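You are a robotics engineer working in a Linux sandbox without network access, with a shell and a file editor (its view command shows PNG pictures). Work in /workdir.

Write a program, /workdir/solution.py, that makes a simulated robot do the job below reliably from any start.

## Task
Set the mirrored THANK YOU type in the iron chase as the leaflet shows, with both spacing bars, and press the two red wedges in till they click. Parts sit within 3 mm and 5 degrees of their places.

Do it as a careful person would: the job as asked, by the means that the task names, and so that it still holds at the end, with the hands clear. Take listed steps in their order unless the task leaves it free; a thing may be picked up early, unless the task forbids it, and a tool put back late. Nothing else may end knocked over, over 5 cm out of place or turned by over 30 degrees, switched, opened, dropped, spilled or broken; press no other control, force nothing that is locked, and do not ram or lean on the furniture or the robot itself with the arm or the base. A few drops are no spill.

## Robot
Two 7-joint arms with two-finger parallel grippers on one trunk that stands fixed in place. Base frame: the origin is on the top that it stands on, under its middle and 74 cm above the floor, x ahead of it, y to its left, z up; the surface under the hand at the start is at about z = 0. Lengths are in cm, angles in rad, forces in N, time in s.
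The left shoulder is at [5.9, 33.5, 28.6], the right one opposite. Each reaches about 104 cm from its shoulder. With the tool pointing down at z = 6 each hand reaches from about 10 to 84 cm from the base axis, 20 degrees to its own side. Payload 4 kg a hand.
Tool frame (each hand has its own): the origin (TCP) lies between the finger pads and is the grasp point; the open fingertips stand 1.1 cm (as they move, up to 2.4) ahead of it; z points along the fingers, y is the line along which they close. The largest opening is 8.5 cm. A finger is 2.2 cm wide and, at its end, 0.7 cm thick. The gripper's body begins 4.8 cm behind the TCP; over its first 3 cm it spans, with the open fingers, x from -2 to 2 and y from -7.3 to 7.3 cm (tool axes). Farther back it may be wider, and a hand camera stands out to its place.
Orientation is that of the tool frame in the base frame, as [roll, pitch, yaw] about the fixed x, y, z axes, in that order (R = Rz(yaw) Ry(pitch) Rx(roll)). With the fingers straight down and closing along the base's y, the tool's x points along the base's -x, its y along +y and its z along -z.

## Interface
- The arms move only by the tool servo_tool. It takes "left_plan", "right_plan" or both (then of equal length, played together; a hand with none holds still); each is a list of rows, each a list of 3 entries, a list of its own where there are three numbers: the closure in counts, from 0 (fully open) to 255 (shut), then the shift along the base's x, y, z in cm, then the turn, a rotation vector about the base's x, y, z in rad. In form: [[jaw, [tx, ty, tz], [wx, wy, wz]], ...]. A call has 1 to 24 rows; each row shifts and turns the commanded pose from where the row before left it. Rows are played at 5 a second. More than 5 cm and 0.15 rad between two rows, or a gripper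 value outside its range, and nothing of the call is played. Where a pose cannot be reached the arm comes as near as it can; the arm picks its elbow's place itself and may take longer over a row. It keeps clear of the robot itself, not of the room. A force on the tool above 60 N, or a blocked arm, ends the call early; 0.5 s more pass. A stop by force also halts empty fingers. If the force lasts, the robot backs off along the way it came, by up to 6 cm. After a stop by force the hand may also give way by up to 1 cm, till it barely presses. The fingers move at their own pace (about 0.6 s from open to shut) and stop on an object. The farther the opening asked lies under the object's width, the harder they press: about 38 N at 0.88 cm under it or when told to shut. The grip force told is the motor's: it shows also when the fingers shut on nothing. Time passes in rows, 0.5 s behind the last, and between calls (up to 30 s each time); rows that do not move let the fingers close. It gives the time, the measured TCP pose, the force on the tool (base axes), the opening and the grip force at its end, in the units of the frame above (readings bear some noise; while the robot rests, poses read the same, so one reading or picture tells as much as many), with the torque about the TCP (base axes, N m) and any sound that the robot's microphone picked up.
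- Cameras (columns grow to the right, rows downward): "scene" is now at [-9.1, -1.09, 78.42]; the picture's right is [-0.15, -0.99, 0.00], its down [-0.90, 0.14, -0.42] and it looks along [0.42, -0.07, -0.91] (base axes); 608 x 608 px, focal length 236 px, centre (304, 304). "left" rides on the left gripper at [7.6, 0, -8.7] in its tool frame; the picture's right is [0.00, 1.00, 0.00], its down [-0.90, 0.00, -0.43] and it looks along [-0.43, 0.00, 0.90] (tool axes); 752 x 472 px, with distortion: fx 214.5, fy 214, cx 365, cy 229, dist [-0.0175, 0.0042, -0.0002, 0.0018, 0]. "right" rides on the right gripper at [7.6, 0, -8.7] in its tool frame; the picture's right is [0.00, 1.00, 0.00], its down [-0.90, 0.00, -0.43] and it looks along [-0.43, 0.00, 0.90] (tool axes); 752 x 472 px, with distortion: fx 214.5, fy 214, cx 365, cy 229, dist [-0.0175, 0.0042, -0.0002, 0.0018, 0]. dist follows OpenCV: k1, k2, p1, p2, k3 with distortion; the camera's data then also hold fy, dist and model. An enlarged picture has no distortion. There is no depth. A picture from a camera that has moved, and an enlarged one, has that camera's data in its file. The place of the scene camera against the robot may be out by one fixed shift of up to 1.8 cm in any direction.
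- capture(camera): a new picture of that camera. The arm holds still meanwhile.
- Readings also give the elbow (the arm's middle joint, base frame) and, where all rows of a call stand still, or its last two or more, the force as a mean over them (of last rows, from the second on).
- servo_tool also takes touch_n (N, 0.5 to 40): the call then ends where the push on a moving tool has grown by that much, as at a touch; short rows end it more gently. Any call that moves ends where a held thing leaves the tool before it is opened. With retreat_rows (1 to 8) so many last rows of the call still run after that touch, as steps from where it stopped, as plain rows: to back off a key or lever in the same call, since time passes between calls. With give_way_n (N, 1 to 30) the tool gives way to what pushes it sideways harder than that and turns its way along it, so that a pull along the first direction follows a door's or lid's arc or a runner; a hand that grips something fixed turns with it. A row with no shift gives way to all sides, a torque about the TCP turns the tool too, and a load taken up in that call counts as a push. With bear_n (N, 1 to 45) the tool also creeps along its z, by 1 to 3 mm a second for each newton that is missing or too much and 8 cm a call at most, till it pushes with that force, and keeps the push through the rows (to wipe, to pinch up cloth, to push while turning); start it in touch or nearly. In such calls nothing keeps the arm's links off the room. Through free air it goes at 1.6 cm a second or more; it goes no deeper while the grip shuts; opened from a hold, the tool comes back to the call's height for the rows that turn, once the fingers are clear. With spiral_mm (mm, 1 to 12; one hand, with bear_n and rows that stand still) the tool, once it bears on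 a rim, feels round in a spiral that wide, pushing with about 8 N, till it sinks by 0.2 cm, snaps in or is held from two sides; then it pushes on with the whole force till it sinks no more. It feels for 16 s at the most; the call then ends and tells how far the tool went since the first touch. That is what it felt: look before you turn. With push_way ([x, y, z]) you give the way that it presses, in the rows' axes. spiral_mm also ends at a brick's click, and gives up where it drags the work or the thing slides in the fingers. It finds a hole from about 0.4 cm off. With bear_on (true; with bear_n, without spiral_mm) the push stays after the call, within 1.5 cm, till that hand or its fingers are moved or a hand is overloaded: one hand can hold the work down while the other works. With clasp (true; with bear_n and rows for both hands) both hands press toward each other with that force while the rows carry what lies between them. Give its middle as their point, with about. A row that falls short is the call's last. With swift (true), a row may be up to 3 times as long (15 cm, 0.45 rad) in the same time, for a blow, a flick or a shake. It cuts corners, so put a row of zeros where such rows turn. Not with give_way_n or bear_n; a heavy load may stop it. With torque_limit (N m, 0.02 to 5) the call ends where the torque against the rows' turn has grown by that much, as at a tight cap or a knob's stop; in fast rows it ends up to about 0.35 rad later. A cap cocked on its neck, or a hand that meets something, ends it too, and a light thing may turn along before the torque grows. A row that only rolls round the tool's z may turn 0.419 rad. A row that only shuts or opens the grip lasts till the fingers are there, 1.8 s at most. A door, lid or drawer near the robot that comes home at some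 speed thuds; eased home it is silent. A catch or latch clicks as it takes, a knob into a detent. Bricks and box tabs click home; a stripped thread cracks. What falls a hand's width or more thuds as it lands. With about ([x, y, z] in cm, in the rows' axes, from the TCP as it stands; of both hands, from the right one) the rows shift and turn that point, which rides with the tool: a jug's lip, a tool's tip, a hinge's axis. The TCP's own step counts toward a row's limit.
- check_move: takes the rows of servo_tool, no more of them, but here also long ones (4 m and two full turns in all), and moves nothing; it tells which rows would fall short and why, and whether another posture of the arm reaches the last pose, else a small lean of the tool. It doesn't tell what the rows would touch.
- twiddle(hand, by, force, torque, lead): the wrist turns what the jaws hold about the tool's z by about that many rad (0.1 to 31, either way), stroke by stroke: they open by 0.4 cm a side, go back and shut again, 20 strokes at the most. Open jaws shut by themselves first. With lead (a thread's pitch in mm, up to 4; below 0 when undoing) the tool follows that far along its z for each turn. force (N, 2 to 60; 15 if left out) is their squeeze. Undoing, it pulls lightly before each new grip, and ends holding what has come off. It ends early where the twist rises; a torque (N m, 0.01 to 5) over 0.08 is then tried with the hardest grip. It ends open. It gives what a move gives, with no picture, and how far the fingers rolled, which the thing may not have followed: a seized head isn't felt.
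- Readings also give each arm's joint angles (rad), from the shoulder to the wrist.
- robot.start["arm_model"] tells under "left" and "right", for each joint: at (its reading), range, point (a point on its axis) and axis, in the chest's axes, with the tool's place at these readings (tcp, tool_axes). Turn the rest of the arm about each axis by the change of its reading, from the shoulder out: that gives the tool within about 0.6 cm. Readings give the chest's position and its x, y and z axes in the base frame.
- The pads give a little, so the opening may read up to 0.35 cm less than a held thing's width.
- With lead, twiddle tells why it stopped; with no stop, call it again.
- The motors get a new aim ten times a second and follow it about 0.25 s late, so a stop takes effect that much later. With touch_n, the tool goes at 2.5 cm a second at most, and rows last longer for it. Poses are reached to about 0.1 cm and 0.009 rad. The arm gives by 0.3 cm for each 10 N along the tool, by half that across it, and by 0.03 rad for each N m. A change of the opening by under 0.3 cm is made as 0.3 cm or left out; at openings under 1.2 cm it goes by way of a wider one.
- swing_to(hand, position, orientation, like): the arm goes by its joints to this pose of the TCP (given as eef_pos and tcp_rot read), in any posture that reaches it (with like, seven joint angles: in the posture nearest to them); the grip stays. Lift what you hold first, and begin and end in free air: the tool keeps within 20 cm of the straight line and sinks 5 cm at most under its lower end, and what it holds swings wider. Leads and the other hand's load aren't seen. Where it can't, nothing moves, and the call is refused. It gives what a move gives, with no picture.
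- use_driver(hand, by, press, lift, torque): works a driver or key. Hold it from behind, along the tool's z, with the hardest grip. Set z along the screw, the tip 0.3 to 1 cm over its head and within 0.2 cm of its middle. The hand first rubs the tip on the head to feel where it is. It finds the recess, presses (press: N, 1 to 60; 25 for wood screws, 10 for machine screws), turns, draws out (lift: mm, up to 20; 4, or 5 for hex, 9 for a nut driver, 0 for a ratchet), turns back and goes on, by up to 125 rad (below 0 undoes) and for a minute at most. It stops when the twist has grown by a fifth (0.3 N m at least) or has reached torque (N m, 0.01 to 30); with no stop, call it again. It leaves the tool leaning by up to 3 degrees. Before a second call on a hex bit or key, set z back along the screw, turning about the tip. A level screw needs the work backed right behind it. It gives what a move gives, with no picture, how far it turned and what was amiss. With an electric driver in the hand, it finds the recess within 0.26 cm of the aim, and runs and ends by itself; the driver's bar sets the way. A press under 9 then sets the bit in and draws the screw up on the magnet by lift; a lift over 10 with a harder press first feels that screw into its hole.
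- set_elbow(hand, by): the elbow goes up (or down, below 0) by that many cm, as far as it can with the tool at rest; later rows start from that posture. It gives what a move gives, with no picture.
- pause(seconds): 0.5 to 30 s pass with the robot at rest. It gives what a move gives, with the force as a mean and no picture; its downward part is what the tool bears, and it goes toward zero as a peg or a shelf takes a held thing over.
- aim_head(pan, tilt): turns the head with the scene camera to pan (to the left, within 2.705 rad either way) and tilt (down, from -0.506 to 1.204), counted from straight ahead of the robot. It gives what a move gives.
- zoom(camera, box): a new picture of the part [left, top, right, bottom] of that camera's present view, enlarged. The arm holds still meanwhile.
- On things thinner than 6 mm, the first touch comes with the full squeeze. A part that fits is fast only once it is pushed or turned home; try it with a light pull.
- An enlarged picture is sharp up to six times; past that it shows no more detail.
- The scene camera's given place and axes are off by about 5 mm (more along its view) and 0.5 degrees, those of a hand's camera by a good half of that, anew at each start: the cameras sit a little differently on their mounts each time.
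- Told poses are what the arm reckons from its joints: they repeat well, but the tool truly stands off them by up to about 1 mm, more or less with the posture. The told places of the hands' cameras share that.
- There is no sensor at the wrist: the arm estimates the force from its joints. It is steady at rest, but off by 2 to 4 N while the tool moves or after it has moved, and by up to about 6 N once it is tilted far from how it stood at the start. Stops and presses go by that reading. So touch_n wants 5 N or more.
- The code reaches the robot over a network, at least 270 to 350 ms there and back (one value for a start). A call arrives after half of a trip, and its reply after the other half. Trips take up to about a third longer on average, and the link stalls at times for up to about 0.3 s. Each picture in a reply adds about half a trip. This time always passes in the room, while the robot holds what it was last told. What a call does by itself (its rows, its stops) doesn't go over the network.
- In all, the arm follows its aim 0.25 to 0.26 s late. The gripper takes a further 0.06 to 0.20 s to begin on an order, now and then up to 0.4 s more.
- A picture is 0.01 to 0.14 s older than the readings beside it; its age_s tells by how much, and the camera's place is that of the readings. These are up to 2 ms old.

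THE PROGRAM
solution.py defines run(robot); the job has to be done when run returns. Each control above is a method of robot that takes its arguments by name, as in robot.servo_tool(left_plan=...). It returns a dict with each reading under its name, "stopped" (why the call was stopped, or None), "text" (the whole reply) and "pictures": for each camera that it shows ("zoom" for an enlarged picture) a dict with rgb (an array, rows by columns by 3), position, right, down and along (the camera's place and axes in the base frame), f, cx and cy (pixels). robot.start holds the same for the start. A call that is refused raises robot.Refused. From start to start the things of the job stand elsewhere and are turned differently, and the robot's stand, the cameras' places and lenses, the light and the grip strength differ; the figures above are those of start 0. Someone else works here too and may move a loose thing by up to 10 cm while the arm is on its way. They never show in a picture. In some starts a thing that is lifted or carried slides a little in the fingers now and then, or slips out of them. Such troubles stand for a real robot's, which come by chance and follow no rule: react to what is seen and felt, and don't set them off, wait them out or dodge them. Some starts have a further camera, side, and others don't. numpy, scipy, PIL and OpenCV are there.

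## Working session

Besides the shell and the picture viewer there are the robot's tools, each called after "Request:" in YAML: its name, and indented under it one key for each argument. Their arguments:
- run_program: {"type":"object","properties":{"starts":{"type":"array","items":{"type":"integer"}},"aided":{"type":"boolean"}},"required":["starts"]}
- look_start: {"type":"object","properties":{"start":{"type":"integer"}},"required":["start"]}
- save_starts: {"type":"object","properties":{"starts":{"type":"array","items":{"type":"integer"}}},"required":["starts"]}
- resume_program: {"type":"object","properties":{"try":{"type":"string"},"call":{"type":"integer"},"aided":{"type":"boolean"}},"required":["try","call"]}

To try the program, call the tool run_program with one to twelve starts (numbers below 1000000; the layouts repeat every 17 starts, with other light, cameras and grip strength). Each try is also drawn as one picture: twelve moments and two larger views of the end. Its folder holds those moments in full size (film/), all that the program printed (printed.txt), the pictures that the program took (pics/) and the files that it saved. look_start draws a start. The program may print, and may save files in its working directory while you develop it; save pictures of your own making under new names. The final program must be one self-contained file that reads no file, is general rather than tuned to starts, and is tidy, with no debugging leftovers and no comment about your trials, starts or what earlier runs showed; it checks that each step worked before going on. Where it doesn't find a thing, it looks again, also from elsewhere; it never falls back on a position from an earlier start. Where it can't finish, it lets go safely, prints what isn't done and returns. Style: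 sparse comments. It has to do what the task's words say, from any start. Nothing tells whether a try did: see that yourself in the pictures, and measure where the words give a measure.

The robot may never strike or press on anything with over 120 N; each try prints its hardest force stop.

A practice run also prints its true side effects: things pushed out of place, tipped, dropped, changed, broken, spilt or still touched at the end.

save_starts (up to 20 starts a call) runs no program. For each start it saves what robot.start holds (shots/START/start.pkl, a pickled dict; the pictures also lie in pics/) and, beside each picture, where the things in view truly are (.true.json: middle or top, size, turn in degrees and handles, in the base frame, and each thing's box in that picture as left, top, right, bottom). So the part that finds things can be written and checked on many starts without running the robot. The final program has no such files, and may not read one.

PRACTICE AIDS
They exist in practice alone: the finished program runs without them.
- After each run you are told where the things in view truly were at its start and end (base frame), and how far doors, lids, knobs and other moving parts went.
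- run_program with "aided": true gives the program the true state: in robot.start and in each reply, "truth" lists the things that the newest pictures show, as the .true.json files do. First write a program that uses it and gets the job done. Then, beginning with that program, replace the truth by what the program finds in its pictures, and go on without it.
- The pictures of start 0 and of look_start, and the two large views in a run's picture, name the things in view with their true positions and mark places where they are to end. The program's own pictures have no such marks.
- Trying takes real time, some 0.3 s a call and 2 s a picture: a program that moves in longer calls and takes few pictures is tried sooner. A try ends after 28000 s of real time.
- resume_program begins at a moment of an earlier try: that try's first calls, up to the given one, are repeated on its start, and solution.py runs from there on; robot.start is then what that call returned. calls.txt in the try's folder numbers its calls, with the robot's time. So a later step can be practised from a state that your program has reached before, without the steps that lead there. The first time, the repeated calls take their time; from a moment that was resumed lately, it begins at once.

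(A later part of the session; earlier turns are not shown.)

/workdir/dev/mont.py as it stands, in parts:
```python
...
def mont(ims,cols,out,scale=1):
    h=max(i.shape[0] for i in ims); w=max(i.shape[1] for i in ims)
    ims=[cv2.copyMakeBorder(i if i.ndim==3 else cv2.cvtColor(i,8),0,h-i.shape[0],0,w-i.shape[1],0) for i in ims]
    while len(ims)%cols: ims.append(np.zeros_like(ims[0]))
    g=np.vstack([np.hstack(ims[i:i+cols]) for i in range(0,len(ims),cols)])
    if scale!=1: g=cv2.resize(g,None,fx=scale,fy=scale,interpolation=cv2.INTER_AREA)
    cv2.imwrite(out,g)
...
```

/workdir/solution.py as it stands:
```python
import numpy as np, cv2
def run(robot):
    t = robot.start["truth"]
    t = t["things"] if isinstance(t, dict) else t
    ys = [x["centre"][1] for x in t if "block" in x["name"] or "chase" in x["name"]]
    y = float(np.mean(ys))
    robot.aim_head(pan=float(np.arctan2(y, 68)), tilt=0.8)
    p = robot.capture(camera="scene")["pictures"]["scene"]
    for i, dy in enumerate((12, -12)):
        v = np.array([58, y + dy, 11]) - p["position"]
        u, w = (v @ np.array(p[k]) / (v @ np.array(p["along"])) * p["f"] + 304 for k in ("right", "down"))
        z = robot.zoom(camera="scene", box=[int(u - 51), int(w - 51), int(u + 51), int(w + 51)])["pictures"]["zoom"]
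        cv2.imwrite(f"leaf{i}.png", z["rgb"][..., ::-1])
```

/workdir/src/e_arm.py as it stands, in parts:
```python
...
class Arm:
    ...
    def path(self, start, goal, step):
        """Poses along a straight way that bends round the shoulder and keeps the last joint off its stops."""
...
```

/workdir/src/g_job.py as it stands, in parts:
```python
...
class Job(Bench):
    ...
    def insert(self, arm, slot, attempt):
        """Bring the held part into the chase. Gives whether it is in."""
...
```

Request:
run_program:
  starts: [0,1,2,3,4,5,7,8,9]
  aided: true

```text
start 0: the program ran to its end; ended at 3 s after 4 calls; force stops 0; side effects: none; picture: runs/026_start0/film.png
truly, at the start (base frame, cm): iron chase middle [33.9, -4.0, 0.9], turned 180.0 degrees; letter t block middle [13.8, -3.9, 1.2], turned 67.0 degrees; letter h block middle [23.3, 11.8, 1.2], turned -14.0 degrees; letter a block middle [16.3, -20.6, 1.2], turned -99.0 degrees; letter n block middle [33.0, 16.2, 1.2], turned -32.0 degrees; letter k block middle [21.4, 24.6, 1.2], turned -148.0 degrees; star block middle [27.2, 20.4, 1.2], turned -167.0 degrees; letter y block middle [21.0, -15.4, 1.2], turned -172.0 degrees; letter o block middle [17.9, 30.4, 1.2], turned 47.0 degrees; letter u block middle [45.8, -30.0, 1.2], turned -119.0 degrees; heart block middle [38.2, -21.0, 1.2], turned -176.0 degrees; spacing bar middle [41.1, 16.7, 0.7], turned -88.0 degrees; spacing bar middle [47.2, 17.4, 0.7], turned -100.0 degrees; red wedge middle [29.7, -29.1, 1.1], turned 3.0 degrees; red wedge middle [46.8, -2.6, 1.1], turned -40.0 degrees; stamp handle middle [48.0, -39.0, 3.8], turned 90.0 degrees
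truly, at the end (base frame, cm): iron chase middle [33.9, -4.0, 0.9], turned 180.0 degrees; letter t block middle [13.8, -3.9, 1.2], turned 67.0 degrees; letter h block middle [23.3, 11.8, 1.2], turned -14.0 degrees; letter a block middle [16.3, -20.6, 1.2], turned -99.0 degrees; letter n block middle [33.0, 16.2, 1.2], turned -32.0 degrees; letter k block middle [21.4, 24.6, 1.2], turned -148.0 degrees; star block middle [27.2, 20.4, 1.2], turned -167.0 degrees; letter y block middle [21.0, -15.4, 1.2], turned -172.0 degrees; letter o block middle [17.9, 30.4, 1.2], turned 47.0 degrees; letter u block middle [45.8, -30.0, 1.2], turned -119.0 degrees; heart block middle [38.2, -21.0, 1.2], turned -176.0 degrees; spacing bar middle [41.1, 16.7, 0.7], turned -88.0 degrees; spacing bar middle [47.2, 17.4, 0.7], turned -100.0 degrees; red wedge middle [29.7, -29.1, 1.1], turned 3.0 degrees; red wedge middle [46.8, -2.6, 1.1], turned -40.0 degrees; stamp handle middle [48.0, -39.0, 3.8], turned 90.0 degrees

start 1: the program ran to its end; ended at 3 s after 4 calls; force stops 0; side effects: none; picture: runs/026_start1/film.png
truly, at the start (base frame, cm): iron chase middle [31.5, -2.8, 0.9], turned -92.0 degrees; letter t block middle [15.2, -24.8, 1.2], turned -26.0 degrees; letter h block middle [14.0, 7.9, 1.2], turned -7.0 degrees; letter a block middle [41.5, -16.8, 1.2], turned -57.0 degrees; letter n block middle [31.9, 9.3, 1.2], turned 88.0 degrees; letter k block middle [39.7, 24.8, 1.2], turned -18.0 degrees; star block middle [30.4, 26.7, 1.2], turned -89.0 degrees; letter y block middle [39.0, -23.8, 1.2], turned 179.0 degrees; letter o block middle [40.6, 15.7, 1.2], turned 81.0 degrees; letter u block middle [28.2, -16.2, 1.2], turned -85.0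 degrees; heart block middle [13.5, -5.4, 1.2], turned 18.0 degrees; spacing bar middle [29.5, 17.0, 0.7], turned -149.0 degrees; spacing bar middle [47.5, -4.6, 0.7], turned 57.0 degrees; red wedge middle [32.3, -28.6, 1.1], turned -26.0 degrees; red wedge middle [46.5, -25.4, 1.1], turned 19.0 degrees; stamp handle middle [48.0, -39.0, 3.8], turned 90.0 degrees
truly, at the end (base frame, cm): iron chase middle [31.5, -2.8, 0.9], turned -92.0 degrees; letter t block middle [15.2, -24.8, 1.2], turned -26.0 degrees; letter h block middle [14.0, 7.9, 1.2], turned -7.0 degrees; letter a block middle [41.5, -16.8, 1.2], turned -57.0 degrees; letter n block middle [31.9, 9.3, 1.2], turned 88.0 degrees; letter k block middle [39.7, 24.8, 1.2], turned -18.0 degrees; star block middle [30.4, 26.7, 1.2], turned -89.0 degrees; letter y block middle [39.0, -23.8, 1.2], turned 179.0 degrees; letter o block middle [40.6, 15.7, 1.2], turned 81.0 degrees; letter u block middle [28.2, -16.2, 1.2], turned -85.0 degrees; heart block middle [13.5, -5.4, 1.2], turned 18.0 degrees; spacing bar middle [29.5, 17.0, 0.7], turned -149.0 degrees; spacing bar middle [47.5, -4.6, 0.7], turned 57.0 degrees; red wedge middle [32.3, -28.6, 1.1], turned -26.0 degrees; red wedge middle [46.5, -25.4, 1.1], turned 19.0 degrees; stamp handle middle [48.0, -39.0, 3.8], turned 90.0 degrees

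start 2: the program ran to its end; ended at 3 s after 4 calls; force stops 0; side effects: none; picture: runs/026_start2/film.png
truly, at the start (base frame, cm): iron chase middle [33.1, 53.3, 0.9], turned -92.0 degrees; letter t block middle [37.5, 36.0, 1.2], turned 174.0 degrees; letter h block middle [6.3, 78.6, 1.2], turned 12.0 degrees; letter a block middle [34.1, 67.3, 1.2], turned 113.0 degrees; letter n block middle [30.1, 73.5, 1.2], turned 133.0 degrees; letter k block middle [40.9, 70.5, 1.2], turned 84.0 degrees; star block middle [23.7, 74.0, 1.2], turned 175.0 degrees; letter y block middle [19.1, 35.0, 1.2], turned 1.0 degrees; letter o block middle [39.5, 75.7, 1.2], turned -104.0 degrees; letter u block middle [43.7, 37.7, 1.2], turned 150.0 degrees; heart block middle [14.5, 48.5, 1.2], turned 142.0 degrees; spacing bar middle [28.5, 83.7, 0.7], turned -18.0 degrees; spacing bar middle [46.7, 58.9, 0.7], turned -115.0 degrees; red wedge middle [45.4, 26.8, 1.1], turned -153.0 degrees; red wedge middle [29.7, 35.8, 1.1], turned 0.0 degrees; stamp handle middle [42.0, 10.0, 3.8], turned 90.0 degrees
truly, at the end (base frame, cm): iron chase middle [33.1, 53.3, 0.9], turned -92.0 degrees; letter t block middle [37.5, 36.0, 1.2], turned 174.0 degrees; letter h block middle [6.3, 78.6, 1.2], turned 12.0 degrees; letter a block middle [34.1, 67.3, 1.2], turned 113.0 degrees; letter n block middle [30.1, 73.5, 1.2], turned 133.0 degrees; letter k block middle [40.9, 70.5, 1.2], turned 84.0 degrees; star block middle [23.7, 74.0, 1.2], turned 175.0 degrees; letter y block middle [19.1, 35.0, 1.2], turned 1.0 degrees; letter o block middle [39.5, 75.7, 1.2], turned -104.0 degrees; letter u block middle [43.7, 37.7, 1.2], turned 150.0 degrees; heart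 block middle [14.5, 48.5, 1.2], turned 142.0 degrees; spacing bar middle [28.5, 83.7, 0.7], turned -18.0 degrees; spacing bar middle [46.7, 58.9, 0.7], turned -115.0 degrees; red wedge middle [45.4, 26.8, 1.1], turned -153.0 degrees; red wedge middle [29.7, 35.8, 1.1], turned 0.0 degrees; stamp handle middle [42.0, 10.0, 3.8], turned 90.0 degrees

start 3: the program ran to its end; ended at 3 s after 4 calls; force stops 0; side effects: none; picture: runs/026_start3/film.png
truly, at the start (base frame, cm): iron chase middle [31.1, 56.4, 0.9], turned -90.0 degrees; letter t block middle [34.2, 28.3, 1.2], turned 113.0 degrees; letter h block middle [36.7, 43.7, 1.2], turned -14.0 degrees; letter a block middle [41.2, 33.9, 1.2], turned 166.0 degrees; letter n block middle [39.9, 74.3, 1.2], turned -46.0 degrees; letter k block middle [31.4, 81.3, 1.2], turned 159.0 degrees; star block middle [16.1, 71.9, 1.2], turned -9.0 degrees; letter y block middle [16.4, 54.4, 1.2], turned -102.0 degrees; letter o block middle [38.5, 84.0, 1.2], turned 48.0 degrees; letter u block middle [16.3, 64.0, 1.2], turned -54.0 degrees; heart block middle [26.8, 75.0, 1.2], turned -74.0 degrees; spacing bar middle [52.7, 82.5, 0.7], turned -12.0 degrees; spacing bar middle [43.7, 50.0, 0.7], turned -93.0 degrees; red wedge middle [43.7, 63.8, 1.1], turned 77.0 degrees; red wedge middle [24.8, 37.5, 1.1], turned -163.0 degrees; stamp handle middle [42.0, 10.0, 3.8], turned 90.0 degrees
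truly, at the end (base frame, cm): iron chase middle [31.1, 56.4, 0.9], turned -90.0 degrees; letter t block middle [34.2, 28.3, 1.2], turned 113.0 degrees; letter h block middle [36.7, 43.7, 1.2], turned -14.0 degrees; letter a block middle [41.2, 33.9, 1.2], turned 166.0 degrees; letter n block middle [39.9, 74.3, 1.2], turned -46.0 degrees; letter k block middle [31.4, 81.3, 1.2], turned 159.0 degrees; star block middle [16.1, 71.9, 1.2], turned -9.0 degrees; letter y block middle [16.4, 54.4, 1.2], turned -102.0 degrees; letter o block middle [38.5, 84.0, 1.2], turned 48.0 degrees; letter u block middle [16.3, 64.0, 1.2], turned -54.0 degrees; heart block middle [26.8, 75.0, 1.2], turned -74.0 degrees; spacing bar middle [52.7, 82.5, 0.7], turned -12.0 degrees; spacing bar middle [43.7, 50.0, 0.7], turned -93.0 degrees; red wedge middle [43.7, 63.8, 1.1], turned 77.0 degrees; red wedge middle [24.8, 37.5, 1.1], turned -163.0 degrees; stamp handle middle [42.0, 10.0, 3.8], turned 90.0 degrees

start 4: the program ran to its end; ended at 3 s after 4 calls; force stops 0; side effects: none; picture: runs/026_start4/film.png
truly, at the start (base frame, cm): iron chase middle [33.2, -4.5, 0.9], turned -90.0 degrees; letter t block middle [31.6, 9.8, 1.2], turned -120.0 degrees; letter h block middle [28.9, 28.7, 1.2], turned -170.0 degrees; letter a block middle [11.7, -20.6, 1.2], turned 134.0 degrees; letter n block middle [47.8, -12.3, 1.2], turned -162.0 degrees; letter k block middle [20.1, 17.8, 1.2], turned -1.0 degrees; star block middle [22.0, 8.6, 1.2], turned 136.0 degrees; letter y block middle [42.8, -21.8, 1.2], turned -42.0 degrees; letter o block middle [44.0, 9.7, 1.2], turned 33.0 degrees; letter u block middle [16.1, -5.9, 1.2], turned 133.0 degrees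; heart block middle [15.2, -11.5, 1.2], turned 71.0 degrees; spacing bar middle [12.2, 4.8, 0.7], turned -91.0 degrees; spacing bar middle [43.3, 17.2, 0.7], turned 158.0 degrees; red wedge middle [48.3, 1.4, 1.1], turned 61.0 degrees; red wedge middle [31.5, -19.2, 1.1], turned -172.0 degrees; leaflet middle [63.4, -4.5, 13.3], turned -90.0 degrees
truly, at the end (base frame, cm): iron chase middle [33.2, -4.5, 0.9], turned -90.0 degrees; letter t block middle [31.6, 9.8, 1.2], turned -120.0 degrees; letter h block middle [28.9, 28.7, 1.2], turned -170.0 degrees; letter a block middle [11.7, -20.6, 1.2], turned 134.0 degrees; letter n block middle [47.8, -12.3, 1.2], turned -162.0 degrees; letter k block middle [20.1, 17.8, 1.2], turned -1.0 degrees; star block middle [22.0, 8.6, 1.2], turned 136.0 degrees; letter y block middle [42.8, -21.8, 1.2], turned -42.0 degrees; letter o block middle [44.0, 9.7, 1.2], turned 33.0 degrees; letter u block middle [16.1, -5.9, 1.2], turned 133.0 degrees; heart block middle [15.2, -11.5, 1.2], turned 71.0 degrees; spacing bar middle [12.2, 4.8, 0.7], turned -91.0 degrees; spacing bar middle [43.3, 17.2, 0.7], turned 158.0 degrees; red wedge middle [48.3, 1.4, 1.1], turned 61.0 degrees; red wedge middle [31.5, -19.2, 1.1], turned -172.0 degrees; leaflet middle [63.4, -4.5, 13.3], turned -90.0 degrees

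start 5: the program ran to its end; ended at 3 s after 4 calls; force stops 0; side effects: none; picture: runs/026_start5/film.png
truly, at the start (base frame, cm): iron chase middle [16.4, -18.2, 0.9], turned 88.0 degrees; letter t block middle [40.8, -30.8, 1.2], turned 62.0 degrees; letter h block middle [41.6, -5.9, 1.2], turned 165.0 degrees; letter a block middle [32.7, -17.4, 1.2], turned 175.0 degrees; letter n block middle [24.8, 2.1, 1.2], turned -8.0 degrees; letter k block middle [14.1, 13.7, 1.2], turned 69.0 degrees; star block middle [46.9, 3.4, 1.2], turned 134.0 degrees; letter y block middle [24.9, -5.7, 1.2], turned 115.0 degrees; letter o block middle [40.0, 5.1, 1.2], turned -131.0 degrees; letter u block middle [44.6, -18.0, 1.2], turned 133.0 degrees; heart block middle [27.8, 29.8, 1.2], turned -147.0 degrees; spacing bar middle [29.1, 15.0, 0.7], turned -152.0 degrees; spacing bar middle [44.9, 19.2, 0.7], turned 69.0 degrees; red wedge middle [23.2, -31.5, 1.1], turned -118.0 degrees; red wedge middle [39.0, -22.1, 1.1], turned 142.0 degrees; stamp handle middle [42.0, -39.0, 3.8], turned 90.0 degrees
truly, at the end (base frame, cm): iron chase middle [16.4, -18.2, 0.9], turned 88.0 degrees; letter t block middle [40.8, -30.8, 1.2], turned 62.0 degrees; letter h block middle [41.6, -5.9, 1.2], turned 165.0 degrees; letter a block middle [32.7, -17.4, 1.2], turned 175.0 degrees; letter n block middle [24.8, 2.1, 1.2], turned -8.0 degrees; letter k block middle [14.1, 13.7, 1.2], turned 69.0 degrees; star block middle [46.9, 3.4, 1.2], turned 134.0 degrees; letter y block middle [24.9, -5.7, 1.2], turned 115.0 degrees; letter o block middle [40.0, 5.1, 1.2], turned -131.0 degrees; letter u block middle [44.6, -18.0, 1.2], turned 133.0 degrees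; heart block middle [27.8, 29.8, 1.2], turned -147.0 degrees; spacing bar middle [29.1, 15.0, 0.7], turned -152.0 degrees; spacing bar middle [44.9, 19.2, 0.7], turned 69.0 degrees; red wedge middle [23.2, -31.5, 1.1], turned -118.0 degrees; red wedge middle [39.0, -22.1, 1.1], turned 142.0 degrees; stamp handle middle [42.0, -39.0, 3.8], turned 90.0 degrees

start 7: the program ran to its end; ended at 3 s after 4 calls; force stops 0; side effects: none; picture: runs/026_start7/film.png
truly, at the start (base frame, cm): iron chase middle [33.6, 51.3, 0.9], turned -99.0 degrees; letter t block middle [19.2, 60.1, 1.2], turned 116.0 degrees; letter h block middle [48.6, 46.6, 1.2], turned 152.0 degrees; letter a block middle [47.2, 57.2, 1.2], turned 65.0 degrees; letter n block middle [37.1, 80.5, 1.2], turned 172.0 degrees; letter k block middle [54.7, 84.6, 1.2], turned 17.0 degrees; star block middle [46.0, 71.6, 1.2], turned 15.0 degrees; letter y block middle [22.4, 34.3, 1.2], turned -44.0 degrees; letter o block middle [39.7, 65.1, 1.2], turned -151.0 degrees; letter u block middle [41.7, 31.4, 1.2], turned -38.0 degrees; heart block middle [30.6, 66.6, 1.2], turned -118.0 degrees; spacing bar middle [18.4, 92.4, 0.7], turned 109.0 degrees; spacing bar middle [6.0, 66.2, 0.7], turned 162.0 degrees; red wedge middle [31.9, 37.3, 1.1], turned 54.0 degrees; red wedge middle [18.8, 44.4, 1.1], turned -144.0 degrees; stamp handle middle [42.0, 10.0, 3.8], turned 90.0 degrees
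truly, at the end (base frame, cm): iron chase middle [33.6, 51.3, 0.9], turned -99.0 degrees; letter t block middle [19.2, 60.1, 1.2], turned 116.0 degrees; letter h block middle [48.6, 46.6, 1.2], turned 152.0 degrees; letter a block middle [47.2, 57.2, 1.2], turned 65.0 degrees; letter n block middle [37.1, 80.5, 1.2], turned 172.0 degrees; letter k block middle [54.7, 84.6, 1.2], turned 17.0 degrees; star block middle [46.0, 71.6, 1.2], turned 15.0 degrees; letter y block middle [22.4, 34.3, 1.2], turned -44.0 degrees; letter o block middle [39.7, 65.1, 1.2], turned -151.0 degrees; letter u block middle [41.7, 31.4, 1.2], turned -38.0 degrees; heart block middle [30.6, 66.6, 1.2], turned -118.0 degrees; spacing bar middle [18.4, 92.4, 0.7], turned 109.0 degrees; spacing bar middle [6.0, 66.2, 0.7], turned 162.0 degrees; red wedge middle [31.9, 37.3, 1.1], turned 54.0 degrees; red wedge middle [18.8, 44.4, 1.1], turned -144.0 degrees; stamp handle middle [42.0, 10.0, 3.8], turned 90.0 degrees

start 8: the program ran to its end; ended at 3 s after 4 calls; force stops 0; side effects: none; picture: runs/026_start8/film.png
truly, at the start (base frame, cm): iron chase middle [29.0, 38.6, 0.9], turned -95.0 degrees; letter t block middle [33.0, 19.7, 1.2], turned -118.0 degrees; letter h block middle [12.0, 41.6, 1.2], turned 141.0 degrees; letter a block middle [26.3, 25.8, 1.2], turned 88.0 degrees; letter n block middle [44.2, 51.6, 1.2], turned 52.0 degrees; letter k block middle [20.5, 55.7, 1.2], turned -13.0 degrees; star block middle [17.6, 72.3, 1.2], turned 167.0 degrees; letter y block middle [23.9, 13.8, 1.2], turned 14.0 degrees; letter o block middle [35.1, 54.8, 1.2], turned -128.0 degrees; letter u block middle [20.2, 19.6, 1.2], turned 130.0 degrees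; heart block middle [31.7, 69.2, 1.2], turned 97.0 degrees; spacing bar middle [31.0, 79.9, 0.7], turned -118.0 degrees; spacing bar middle [41.9, 65.4, 0.7], turned 107.0 degrees; red wedge middle [40.4, 20.9, 1.1], turned -48.0 degrees; red wedge middle [43.6, 31.8, 1.1], turned -56.0 degrees; stamp handle middle [37.0, 0.5, 3.8], turned 90.0 degrees
truly, at the end (base frame, cm): iron chase middle [29.0, 38.6, 0.9], turned -95.0 degrees; letter t block middle [33.0, 19.7, 1.2], turned -118.0 degrees; letter h block middle [12.0, 41.6, 1.2], turned 141.0 degrees; letter a block middle [26.3, 25.8, 1.2], turned 88.0 degrees; letter n block middle [44.2, 51.6, 1.2], turned 52.0 degrees; letter k block middle [20.5, 55.7, 1.2], turned -13.0 degrees; star block middle [17.6, 72.3, 1.2], turned 167.0 degrees; letter y block middle [23.9, 13.8, 1.2], turned 14.0 degrees; letter o block middle [35.1, 54.8, 1.2], turned -128.0 degrees; letter u block middle [20.2, 19.6, 1.2], turned 130.0 degrees; heart block middle [31.7, 69.2, 1.2], turned 97.0 degrees; spacing bar middle [31.0, 79.9, 0.7], turned -118.0 degrees; spacing bar middle [41.9, 65.4, 0.7], turned 107.0 degrees; red wedge middle [40.4, 20.9, 1.1], turned -48.0 degrees; red wedge middle [43.6, 31.8, 1.1], turned -56.0 degrees; stamp handle middle [37.0, 0.5, 3.8], turned 90.0 degrees

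start 9: the program ran to its end; ended at 3 s after 4 calls; force stops 0; side effects: none; picture: runs/026_start9/film.png
truly, at the start (base frame, cm): iron chase middle [33.5, 47.1, 0.9], turned -96.0 degrees; letter t block middle [42.4, 18.8, 1.2], turned -150.0 degrees; letter h block middle [11.0, 55.3, 1.2], turned -70.0 degrees; letter a block middle [28.5, 33.9, 1.2], turned 123.0 degrees; letter n block middle [57.5, 73.1, 1.2], turned -55.0 degrees; letter k block middle [17.3, 48.3, 1.2], turned -157.0 degrees; star block middle [42.9, 72.0, 1.2], turned -99.0 degrees; letter y block middle [41.6, 29.6, 1.2], turned 152.0 degrees; letter o block middle [26.9, 60.0, 1.2], turned 71.0 degrees; letter u block middle [49.1, 31.1, 1.2], turned 35.0 degrees; heart block middle [48.3, 42.2, 1.2], turned -49.0 degrees; spacing bar middle [22.1, 69.8, 0.7], turned 147.0 degrees; spacing bar middle [48.7, 63.0, 0.7], turned 87.0 degrees; red wedge middle [25.2, 24.1, 1.1], turned 90.0 degrees; red wedge middle [15.4, 36.6, 1.1], turned -98.0 degrees; stamp handle middle [42.0, 5.5, 3.8], turned 90.0 degrees
truly, at the end (base frame, cm): iron chase middle [33.5, 47.1, 0.9], turned -96.0 degrees; letter t block middle [42.4, 18.8, 1.2], turned -150.0 degrees; letter h block middle [11.0, 55.3, 1.2], turned -70.0 degrees; letter a block middle [28.5, 33.9, 1.2], turned 123.0 degrees; letter n block middle [57.5, 73.1, 1.2], turned -55.0 degrees; letter k block middle [17.3, 48.3, 1.2], turned -157.0 degrees; star block middle [42.9, 72.0, 1.2], turned -99.0 degrees; letter y block middle [41.6, 29.6, 1.2], turned 152.0 degrees; letter o block middle [26.9, 60.0, 1.2], turned 71.0 degrees; letter u block middle [49.1, 31.1, 1.2], turned 35.0 degrees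; heart block middle [48.3, 42.2, 1.2], turned -49.0 degrees; spacing bar middle [22.1, 69.8, 0.7], turned 147.0 degrees; spacing bar middle [48.7, 63.0, 0.7], turned 87.0 degrees; red wedge middle [25.2, 24.1, 1.1], turned 90.0 degrees; red wedge middle [15.4, 36.6, 1.1], turned -98.0 degrees; stamp handle middle [42.0, 5.5, 3.8], turned 90.0 degrees
```

Request:
run_program:
  starts: [10,11,12,13,15,40,48,50]
  aided: true

```text
start 10: the program ran to its end; ended at 3 s after 4 calls; force stops 0; side effects: none; picture: runs/027_start10/film.png
truly, at the start (base frame, cm): iron chase middle [39.5, -2.0, 0.9], turned -12.0 degrees; letter t block middle [15.7, 5.7, 1.2], turned 95.0 degrees; letter h block middle [37.7, 17.9, 1.2], turned -78.0 degrees; letter a block middle [44.7, -26.1, 1.2], turned -75.0 degrees; letter n block middle [4.3, 15.7, 1.2], turned -70.0 degrees; letter k block middle [37.5, 12.8, 1.2], turned -100.0 degrees; star block middle [8.7, 5.1, 1.2], turned -36.0 degrees; letter y block middle [23.1, 7.5, 1.2], turned -83.0 degrees; letter o block middle [23.3, -3.7, 1.2], turned -124.0 degrees; letter u block middle [23.0, -27.5, 1.2], turned 129.0 degrees; heart block middle [47.7, -15.1, 1.2], turned -165.0 degrees; spacing bar middle [24.1, 33.9, 0.7], turned -5.0 degrees; spacing bar middle [52.5, 17.0, 0.7], turned 32.0 degrees; red wedge middle [9.3, -9.1, 1.1], turned -8.0 degrees; red wedge middle [41.9, -20.9, 1.1], turned 103.0 degrees; stamp handle middle [48.0, -39.0, 3.8], turned 90.0 degrees
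truly, at the end (base frame, cm): iron chase middle [39.5, -2.0, 0.9], turned -12.0 degrees; letter t block middle [15.7, 5.7, 1.2], turned 95.0 degrees; letter h block middle [37.7, 17.9, 1.2], turned -78.0 degrees; letter a block middle [44.7, -26.1, 1.2], turned -75.0 degrees; letter n block middle [4.3, 15.7, 1.2], turned -70.0 degrees; letter k block middle [37.5, 12.8, 1.2], turned -100.0 degrees; star block middle [8.7, 5.1, 1.2], turned -36.0 degrees; letter y block middle [23.1, 7.5, 1.2], turned -83.0 degrees; letter o block middle [23.3, -3.7, 1.2], turned -124.0 degrees; letter u block middle [23.0, -27.5, 1.2], turned 129.0 degrees; heart block middle [47.7, -15.1, 1.2], turned -165.0 degrees; spacing bar middle [24.1, 33.9, 0.7], turned -5.0 degrees; spacing bar middle [52.5, 17.0, 0.7], turned 32.0 degrees; red wedge middle [9.3, -9.1, 1.1], turned -8.0 degrees; red wedge middle [41.9, -20.9, 1.1], turned 103.0 degrees; stamp handle middle [48.0, -39.0, 3.8], turned 90.0 degrees

start 11: the program ran to its end; ended at 3 s after 4 calls; force stops 0; side effects: none; picture: runs/027_start11/film.png
truly, at the start (base frame, cm): iron chase middle [32.8, 62.5, 0.9], turned -94.0 degrees; letter t block middle [18.6, 52.3, 1.2], turned -71.0 degrees; letter h block middle [55.2, 83.1, 1.2], turned 68.0 degrees; letter a block middle [33.9, 34.8, 1.2], turned 100.0 degrees; letter n block middle [13.7, 76.3, 1.2], turned -150.0 degrees; letter k block middle [12.5, 51.4, 1.2], turned -99.0 degrees; star block middle [48.6, 70.8, 1.2], turned 106.0 degrees; letter y block middle [47.8, 36.7, 1.2], turned 143.0 degrees; letter o block middle [29.5, 83.7, 1.2], turned -49.0 degrees; letter u block middle [27.6, 40.8, 1.2], turned -120.0 degrees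; heart block middle [24.5, 48.9, 1.2], turned -95.0 degrees; spacing bar middle [12.8, 83.2, 0.7], turned 172.0 degrees; spacing bar middle [31.7, 77.1, 0.7], turned -8.0 degrees; red wedge middle [18.2, 45.1, 1.1], turned 36.0 degrees; red wedge middle [33.8, 41.3, 1.1], turned 163.0 degrees; stamp handle middle [42.0, 10.0, 3.8], turned 90.0 degrees
truly, at the end (base frame, cm): iron chase middle [32.8, 62.5, 0.9], turned -94.0 degrees; letter t block middle [18.6, 52.3, 1.2], turned -71.0 degrees; letter h block middle [55.2, 83.1, 1.2], turned 68.0 degrees; letter a block middle [33.9, 34.8, 1.2], turned 100.0 degrees; letter n block middle [13.7, 76.3, 1.2], turned -150.0 degrees; letter k block middle [12.5, 51.4, 1.2], turned -99.0 degrees; star block middle [48.6, 70.8, 1.2], turned 106.0 degrees; letter y block middle [47.8, 36.7, 1.2], turned 143.0 degrees; letter o block middle [29.5, 83.7, 1.2], turned -49.0 degrees; letter u block middle [27.6, 40.8, 1.2], turned -120.0 degrees; heart block middle [24.5, 48.9, 1.2], turned -95.0 degrees; spacing bar middle [12.8, 83.2, 0.7], turned 172.0 degrees; spacing bar middle [31.7, 77.1, 0.7], turned -8.0 degrees; red wedge middle [18.2, 45.1, 1.1], turned 36.0 degrees; red wedge middle [33.8, 41.3, 1.1], turned 163.0 degrees; stamp handle middle [42.0, 10.0, 3.8], turned 90.0 degrees

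start 12: the program ran to its end; ended at 3 s after 4 calls; force stops 0; side effects: none; picture: runs/027_start12/film.png
truly, at the start (base frame, cm): iron chase middle [34.0, -3.2, 0.9], turned -95.0 degrees; letter t block middle [20.4, 0.0, 1.2], turned -30.0 degrees; letter h block middle [18.7, 14.4, 1.2], turned -146.0 degrees; letter a block middle [16.4, -11.1, 1.2], turned -59.0 degrees; letter n block middle [10.5, 17.3, 1.2], turned 76.0 degrees; letter k block middle [20.1, 29.3, 1.2], turned 109.0 degrees; star block middle [32.5, -17.3, 1.2], turned -9.0 degrees; letter y block middle [47.3, -10.0, 1.2], turned -124.0 degrees; letter o block middle [31.7, 14.1, 1.2], turned -55.0 degrees; letter u block middle [26.3, -18.5, 1.2], turned 60.0 degrees; heart block middle [42.2, 16.1, 1.2], turned 153.0 degrees; spacing bar middle [25.8, 21.2, 0.7], turned -100.0 degrees; spacing bar middle [46.5, 27.7, 0.7], turned -55.0 degrees; red wedge middle [19.6, -29.6, 1.1], turned 9.0 degrees; red wedge middle [19.6, -19.2, 1.1], turned 11.0 degrees; leaflet middle [62.6, -3.5, 13.3], turned -91.0 degrees
truly, at the end (base frame, cm): iron chase middle [34.0, -3.2, 0.9], turned -95.0 degrees; letter t block middle [20.4, 0.0, 1.2], turned -30.0 degrees; letter h block middle [18.7, 14.4, 1.2], turned -146.0 degrees; letter a block middle [16.4, -11.1, 1.2], turned -59.0 degrees; letter n block middle [10.5, 17.3, 1.2], turned 76.0 degrees; letter k block middle [20.1, 29.3, 1.2], turned 109.0 degrees; star block middle [32.5, -17.3, 1.2], turned -9.0 degrees; letter y block middle [47.3, -10.0, 1.2], turned -124.0 degrees; letter o block middle [31.7, 14.1, 1.2], turned -55.0 degrees; letter u block middle [26.3, -18.5, 1.2], turned 60.0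 degrees; heart block middle [42.2, 16.1, 1.2], turned 153.0 degrees; spacing bar middle [25.8, 21.2, 0.7], turned -100.0 degrees; spacing bar middle [46.5, 27.7, 0.7], turned -55.0 degrees; red wedge middle [19.6, -29.6, 1.1], turned 9.0 degrees; red wedge middle [19.6, -19.2, 1.1], turned 11.0 degrees; leaflet middle [62.6, -3.5, 13.3], turned -91.0 degrees

start 13: the program ran to its end; ended at 3 s after 4 calls; force stops 0; side effects: none; picture: runs/027_start13/film.png
truly, at the start (base frame, cm): iron chase middle [33.5, 3.2, 0.9], turned -97.0 degrees; letter t block middle [47.3, -11.4, 1.2], turned -156.0 degrees; letter h block middle [49.7, 10.1, 1.2], turned 133.0 degrees; letter a block middle [41.7, -11.8, 1.2], turned 24.0 degrees; letter n block middle [22.5, 16.9, 1.2], turned -22.0 degrees; letter k block middle [38.1, 21.0, 1.2], turned -15.0 degrees; star block middle [20.2, 8.6, 1.2], turned 161.0 degrees; letter y block middle [29.0, -11.6, 1.2], turned 47.0 degrees; letter o block middle [25.4, 28.1, 1.2], turned 34.0 degrees; letter u block middle [41.7, -21.9, 1.2], turned 9.0 degrees; heart block middle [20.0, -11.3, 1.2], turned -144.0 degrees; spacing bar middle [34.1, 38.5, 0.7], turned -166.0 degrees; spacing bar middle [45.7, 20.5, 0.7], turned -96.0 degrees; red wedge middle [51.4, -19.5, 1.1], turned -23.0 degrees; red wedge middle [35.6, -16.4, 1.1], turned -133.0 degrees; stamp handle middle [48.0, -29.0, 3.8], turned 90.0 degrees
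truly, at the end (base frame, cm): iron chase middle [33.5, 3.2, 0.9], turned -97.0 degrees; letter t block middle [47.3, -11.4, 1.2], turned -156.0 degrees; letter h block middle [49.7, 10.1, 1.2], turned 133.0 degrees; letter a block middle [41.7, -11.8, 1.2], turned 24.0 degrees; letter n block middle [22.5, 16.9, 1.2], turned -22.0 degrees; letter k block middle [38.1, 21.0, 1.2], turned -15.0 degrees; star block middle [20.2, 8.6, 1.2], turned 161.0 degrees; letter y block middle [29.0, -11.6, 1.2], turned 47.0 degrees; letter o block middle [25.4, 28.1, 1.2], turned 34.0 degrees; letter u block middle [41.7, -21.9, 1.2], turned 9.0 degrees; heart block middle [20.0, -11.3, 1.2], turned -144.0 degrees; spacing bar middle [34.1, 38.5, 0.7], turned -166.0 degrees; spacing bar middle [45.7, 20.5, 0.7], turned -96.0 degrees; red wedge middle [51.4, -19.5, 1.1], turned -23.0 degrees; red wedge middle [35.6, -16.4, 1.1], turned -133.0 degrees; stamp handle middle [48.0, -29.0, 3.8], turned 90.0 degrees

start 15: the program ran to its end; ended at 3 s after 4 calls; force stops 0; side effects: none; picture: runs/027_start15/film.png
truly, at the start (base frame, cm): iron chase middle [29.6, -1.5, 0.9], turned -97.0 degrees; letter t block middle [22.5, -27.4, 1.2], turned -101.0 degrees; letter h block middle [42.1, -9.1, 1.2], turned -172.0 degrees; letter a block middle [13.7, -14.0, 1.2], turned -150.0 degrees; letter n block middle [16.3, 11.3, 1.2], turned -72.0 degrees; letter k block middle [41.0, 21.9, 1.2], turned -105.0 degrees; star block middle [43.2, 6.2, 1.2], turned 47.0 degrees; letter y block middle [22.6, 13.9, 1.2], turned -87.0 degrees; letter o block middle [35.3, 30.3, 1.2], turned 79.0 degrees; letter u block middle [39.8, -16.7, 1.2], turned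 -176.0 degrees; heart block middle [16.7, -1.0, 1.2], turned 82.0 degrees; spacing bar middle [24.1, 28.1, 0.7], turned -153.0 degrees; spacing bar middle [38.1, 14.4, 0.7], turned -25.0 degrees; red wedge middle [20.4, -20.9, 1.1], turned -68.0 degrees; red wedge middle [26.7, -16.2, 1.1], turned 157.0 degrees; leaflet middle [57.6, -2.8, 13.3], turned -88.0 degrees
truly, at the end (base frame, cm): iron chase middle [29.6, -1.5, 0.9], turned -97.0 degrees; letter t block middle [22.5, -27.4, 1.2], turned -101.0 degrees; letter h block middle [42.1, -9.1, 1.2], turned -172.0 degrees; letter a block middle [13.7, -14.0, 1.2], turned -150.0 degrees; letter n block middle [16.3, 11.3, 1.2], turned -72.0 degrees; letter k block middle [41.0, 21.9, 1.2], turned -105.0 degrees; star block middle [43.2, 6.2, 1.2], turned 47.0 degrees; letter y block middle [22.6, 13.9, 1.2], turned -87.0 degrees; letter o block middle [35.3, 30.3, 1.2], turned 79.0 degrees; letter u block middle [39.8, -16.7, 1.2], turned -176.0 degrees; heart block middle [16.7, -1.0, 1.2], turned 82.0 degrees; spacing bar middle [24.1, 28.1, 0.7], turned -153.0 degrees; spacing bar middle [38.1, 14.4, 0.7], turned -25.0 degrees; red wedge middle [20.4, -20.9, 1.1], turned -68.0 degrees; red wedge middle [26.7, -16.2, 1.1], turned 157.0 degrees; leaflet middle [57.6, -2.8, 13.3], turned -88.0 degrees

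start 40: the program ran to its end; ended at 3 s after 4 calls; force stops 0; side effects: none; picture: runs/027_start40/film.png
truly, at the start (base frame, cm): iron chase middle [30.8, 26.0, 0.9], turned -78.0 degrees; letter t block middle [42.4, -0.4, 1.2], turned 159.0 degrees; letter h block middle [28.3, 52.2, 1.2], turned 99.0 degrees; letter a block middle [17.7, 15.7, 1.2], turned 93.0 degrees; letter n block middle [45.9, 28.6, 1.2], turned -8.0 degrees; star block middle [39.2, 61.2, 1.2], turned -131.0 degrees; letter y block middle [28.0, 40.1, 1.2], turned -102.0 degrees; letter o block middle [18.5, 40.9, 1.2], turned 99.0 degrees; letter u block middle [39.9, 9.1, 1.2], turned -10.0 degrees; heart block middle [25.5, 46.8, 1.2], turned 104.0 degrees; spacing bar middle [34.4, 47.5, 0.7], turned -82.0 degrees; spacing bar middle [57.7, 51.5, 0.7], turned 89.0 degrees; red wedge middle [35.3, 2.9, 1.1], turned 168.0 degrees; red wedge middle [45.7, 10.2, 1.1], turned -72.0 degrees; stamp handle middle [42.0, -9.0, 3.8], turned 90.0 degrees; stamp handle middle [48.0, -9.0, 3.8], turned 90.0 degrees
truly, at the end (base frame, cm): iron chase middle [30.8, 26.0, 0.9], turned -78.0 degrees; letter t block middle [42.4, -0.4, 1.2], turned 159.0 degrees; letter h block middle [28.3, 52.2, 1.2], turned 99.0 degrees; letter a block middle [17.7, 15.7, 1.2], turned 93.0 degrees; letter n block middle [45.9, 28.6, 1.2], turned -8.0 degrees; star block middle [39.2, 61.2, 1.2], turned -131.0 degrees; letter y block middle [28.0, 40.1, 1.2], turned -102.0 degrees; letter o block middle [18.5, 40.9, 1.2], turned 99.0 degrees; letter u block middle [39.9, 9.1, 1.2], turned -10.0 degrees; heart block middle [25.5, 46.8, 1.2], turned 104.0 degrees; spacing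 bar middle [34.4, 47.5, 0.7], turned -82.0 degrees; spacing bar middle [57.7, 51.5, 0.7], turned 89.0 degrees; red wedge middle [35.3, 2.9, 1.1], turned 168.0 degrees; red wedge middle [45.7, 10.2, 1.1], turned -72.0 degrees; stamp handle middle [42.0, -9.0, 3.8], turned 90.0 degrees; stamp handle middle [48.0, -9.0, 3.8], turned 90.0 degrees

start 48: the program ran to its end; ended at 3 s after 4 calls; force stops 0; side effects: none; picture: runs/027_start48/film.png
truly, at the start (base frame, cm): iron chase middle [28.2, 45.5, 0.9], turned -90.0 degrees; letter t block middle [26.3, 22.4, 1.2], turned -104.0 degrees; letter h block middle [30.1, 68.7, 1.2], turned 38.0 degrees; letter a block middle [15.1, 33.0, 1.2], turned -147.0 degrees; letter n block middle [18.2, 80.1, 1.2], turned 136.0 degrees; letter k block middle [37.0, 80.0, 1.2], turned -20.0 degrees; star block middle [32.0, 62.6, 1.2], turned -172.0 degrees; letter y block middle [37.1, 64.8, 1.2], turned 148.0 degrees; letter o block middle [10.0, 48.9, 1.2], turned 42.0 degrees; letter u block middle [40.8, 45.6, 1.2], turned 144.0 degrees; heart block middle [14.1, 58.7, 1.2], turned -15.0 degrees; spacing bar middle [46.5, 71.1, 0.7], turned 145.0 degrees; spacing bar middle [19.3, 67.2, 0.7], turned -151.0 degrees; red wedge middle [16.4, 40.4, 1.1], turned 134.0 degrees; red wedge middle [42.5, 63.0, 1.1], turned -80.0 degrees; stamp handle middle [37.0, 5.5, 3.8], turned 90.0 degrees
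truly, at the end (base frame, cm): iron chase middle [28.2, 45.5, 0.9], turned -90.0 degrees; letter t block middle [26.3, 22.4, 1.2], turned -104.0 degrees; letter h block middle [30.1, 68.7, 1.2], turned 38.0 degrees; letter a block middle [15.1, 33.0, 1.2], turned -147.0 degrees; letter n block middle [18.2, 80.1, 1.2], turned 136.0 degrees; letter k block middle [37.0, 80.0, 1.2], turned -20.0 degrees; star block middle [32.0, 62.6, 1.2], turned -172.0 degrees; letter y block middle [37.1, 64.8, 1.2], turned 148.0 degrees; letter o block middle [10.0, 48.9, 1.2], turned 42.0 degrees; letter u block middle [40.8, 45.6, 1.2], turned 144.0 degrees; heart block middle [14.1, 58.7, 1.2], turned -15.0 degrees; spacing bar middle [46.5, 71.1, 0.7], turned 145.0 degrees; spacing bar middle [19.3, 67.2, 0.7], turned -151.0 degrees; red wedge middle [16.4, 40.4, 1.1], turned 134.0 degrees; red wedge middle [42.5, 63.0, 1.1], turned -80.0 degrees; stamp handle middle [37.0, 5.5, 3.8], turned 90.0 degrees

start 50: the program ran to its end; ended at 3 s after 4 calls; force stops 0; side effects: none; picture: runs/027_start50/film.png
truly, at the start (base frame, cm): iron chase middle [19.1, -6.6, 0.9], turned -9.0 degrees; letter t block middle [28.5, -22.7, 1.2], turned -46.0 degrees; letter h block middle [39.3, -15.4, 1.2], turned -123.0 degrees; letter a block middle [49.5, -16.9, 1.2], turned 136.0 degrees; letter n block middle [13.5, 26.2, 1.2], turned -40.0 degrees; letter k block middle [39.9, 6.5, 1.2], turned 104.0 degrees; star block middle [32.7, 20.8, 1.2], turned -40.0 degrees; letter y block middle [23.0, -27.3, 1.2], turned -9.0 degrees; letter o block middle [46.1, 30.4, 1.2], turned 64.0 degrees; letter u block middle [20.7, -21.3, 1.2], turned 0.0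 degrees; heart block middle [32.0, 6.9, 1.2], turned -173.0 degrees; spacing bar middle [38.8, 22.4, 0.7], turned 96.0 degrees; spacing bar middle [48.1, 12.2, 0.7], turned 112.0 degrees; red wedge middle [39.4, -5.3, 1.1], turned -118.0 degrees; red wedge middle [45.7, -3.5, 1.1], turned -58.0 degrees; stamp handle middle [42.0, -39.0, 3.8], turned 90.0 degrees
truly, at the end (base frame, cm): iron chase middle [19.1, -6.6, 0.9], turned -9.0 degrees; letter t block middle [28.5, -22.7, 1.2], turned -46.0 degrees; letter h block middle [39.3, -15.4, 1.2], turned -123.0 degrees; letter a block middle [49.5, -16.9, 1.2], turned 136.0 degrees; letter n block middle [13.5, 26.2, 1.2], turned -40.0 degrees; letter k block middle [39.9, 6.5, 1.2], turned 104.0 degrees; star block middle [32.7, 20.8, 1.2], turned -40.0 degrees; letter y block middle [23.0, -27.3, 1.2], turned -9.0 degrees; letter o block middle [46.1, 30.4, 1.2], turned 64.0 degrees; letter u block middle [20.7, -21.3, 1.2], turned 0.0 degrees; heart block middle [32.0, 6.9, 1.2], turned -173.0 degrees; spacing bar middle [38.8, 22.4, 0.7], turned 96.0 degrees; spacing bar middle [48.1, 12.2, 0.7], turned 112.0 degrees; red wedge middle [39.4, -5.3, 1.1], turned -118.0 degrees; red wedge middle [45.7, -3.5, 1.1], turned -58.0 degrees; stamp handle middle [42.0, -39.0, 3.8], turned 90.0 degrees
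```

```bash
cd /workdir && ls runs | tail -20 && cat dev/mont.py && cat dev/b.sh && wc -l src/*.py
```

```text
025_start63
025_start64
025_start65
026_start0
026_start1
026_start2
026_start3
026_start4
026_start5
026_start7
026_start8
026_start9
027_start10
027_start11
027_start12
027_start13
027_start15
027_start40
027_start48
027_start50
import sys,cv2,numpy as np
def mont(ims,cols,out,scale=1):
    h=max(i.shape[0] for i in ims); w=max(i.shape[1] for i in ims)
    ims=[cv2.copyMakeBorder(i if i.ndim==3 else cv2.cvtColor(i,8),0,h-i.shape[0],0,w-i.shape[1],0) for i in ims]
    while len(ims)%cols: ims.append(np.zeros_like(ims[0]))
    g=np.vstack([np.hstack(ims[i:i+cols]) for i in range(0,len(ims),cols)])
    if scale!=1: g=cv2.resize(g,None,fx=scale,fy=scale,interpolation=cv2.INTER_AREA)
    cv2.imwrite(out,g)
if __name__=='__main__':
    mont([cv2.imread(f) for f in sys.argv[3:]],int(sys.argv[1]),'/workdir/t.png',float(sys.argv[2]))
#!/bin/bash
cd /workdir; cat src/*.py dev/dbg.py > solution.py; python3 -c "
import ast;ast.parse(open('/workdir/solution.py').read())"
   91 src/a_base.py
  153 src/b_shapes.py
  259 src/c_vision.py
  136 src/d_table.py
  317 src/e_arm.py
  304 src/f_bench.py
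  490 src/g_job.py
 1750 total
```

```bash
cd /workdir && python3 - <<'E'
import sys,glob,cv2,numpy as np
sys.path.insert(0,'dev')
from mont import mont
ds=sorted(glob.glob('runs/026_start*')+glob.glob('runs/027_start*'),key=lambda d:int(d.split('start')[1]))
ims=[]
for d in ds:
    a=cv2.imread(d+'/leaf0.png');b=cv2.imread(d+'/leaf1.png')
    if a is None or b is None: print(d,'missing');continue
    i=np.hstack([a,b]); cv2.putText(i,d.split('start')[1],(10,50),0,1.6,(0,0,255),3); ims.append(i)
print(len(ims))
mont(ims[:9],3,'t.png',0.5)
mont(ims[9:],3,'t2.png',0.5)
E
```

```text
17
```

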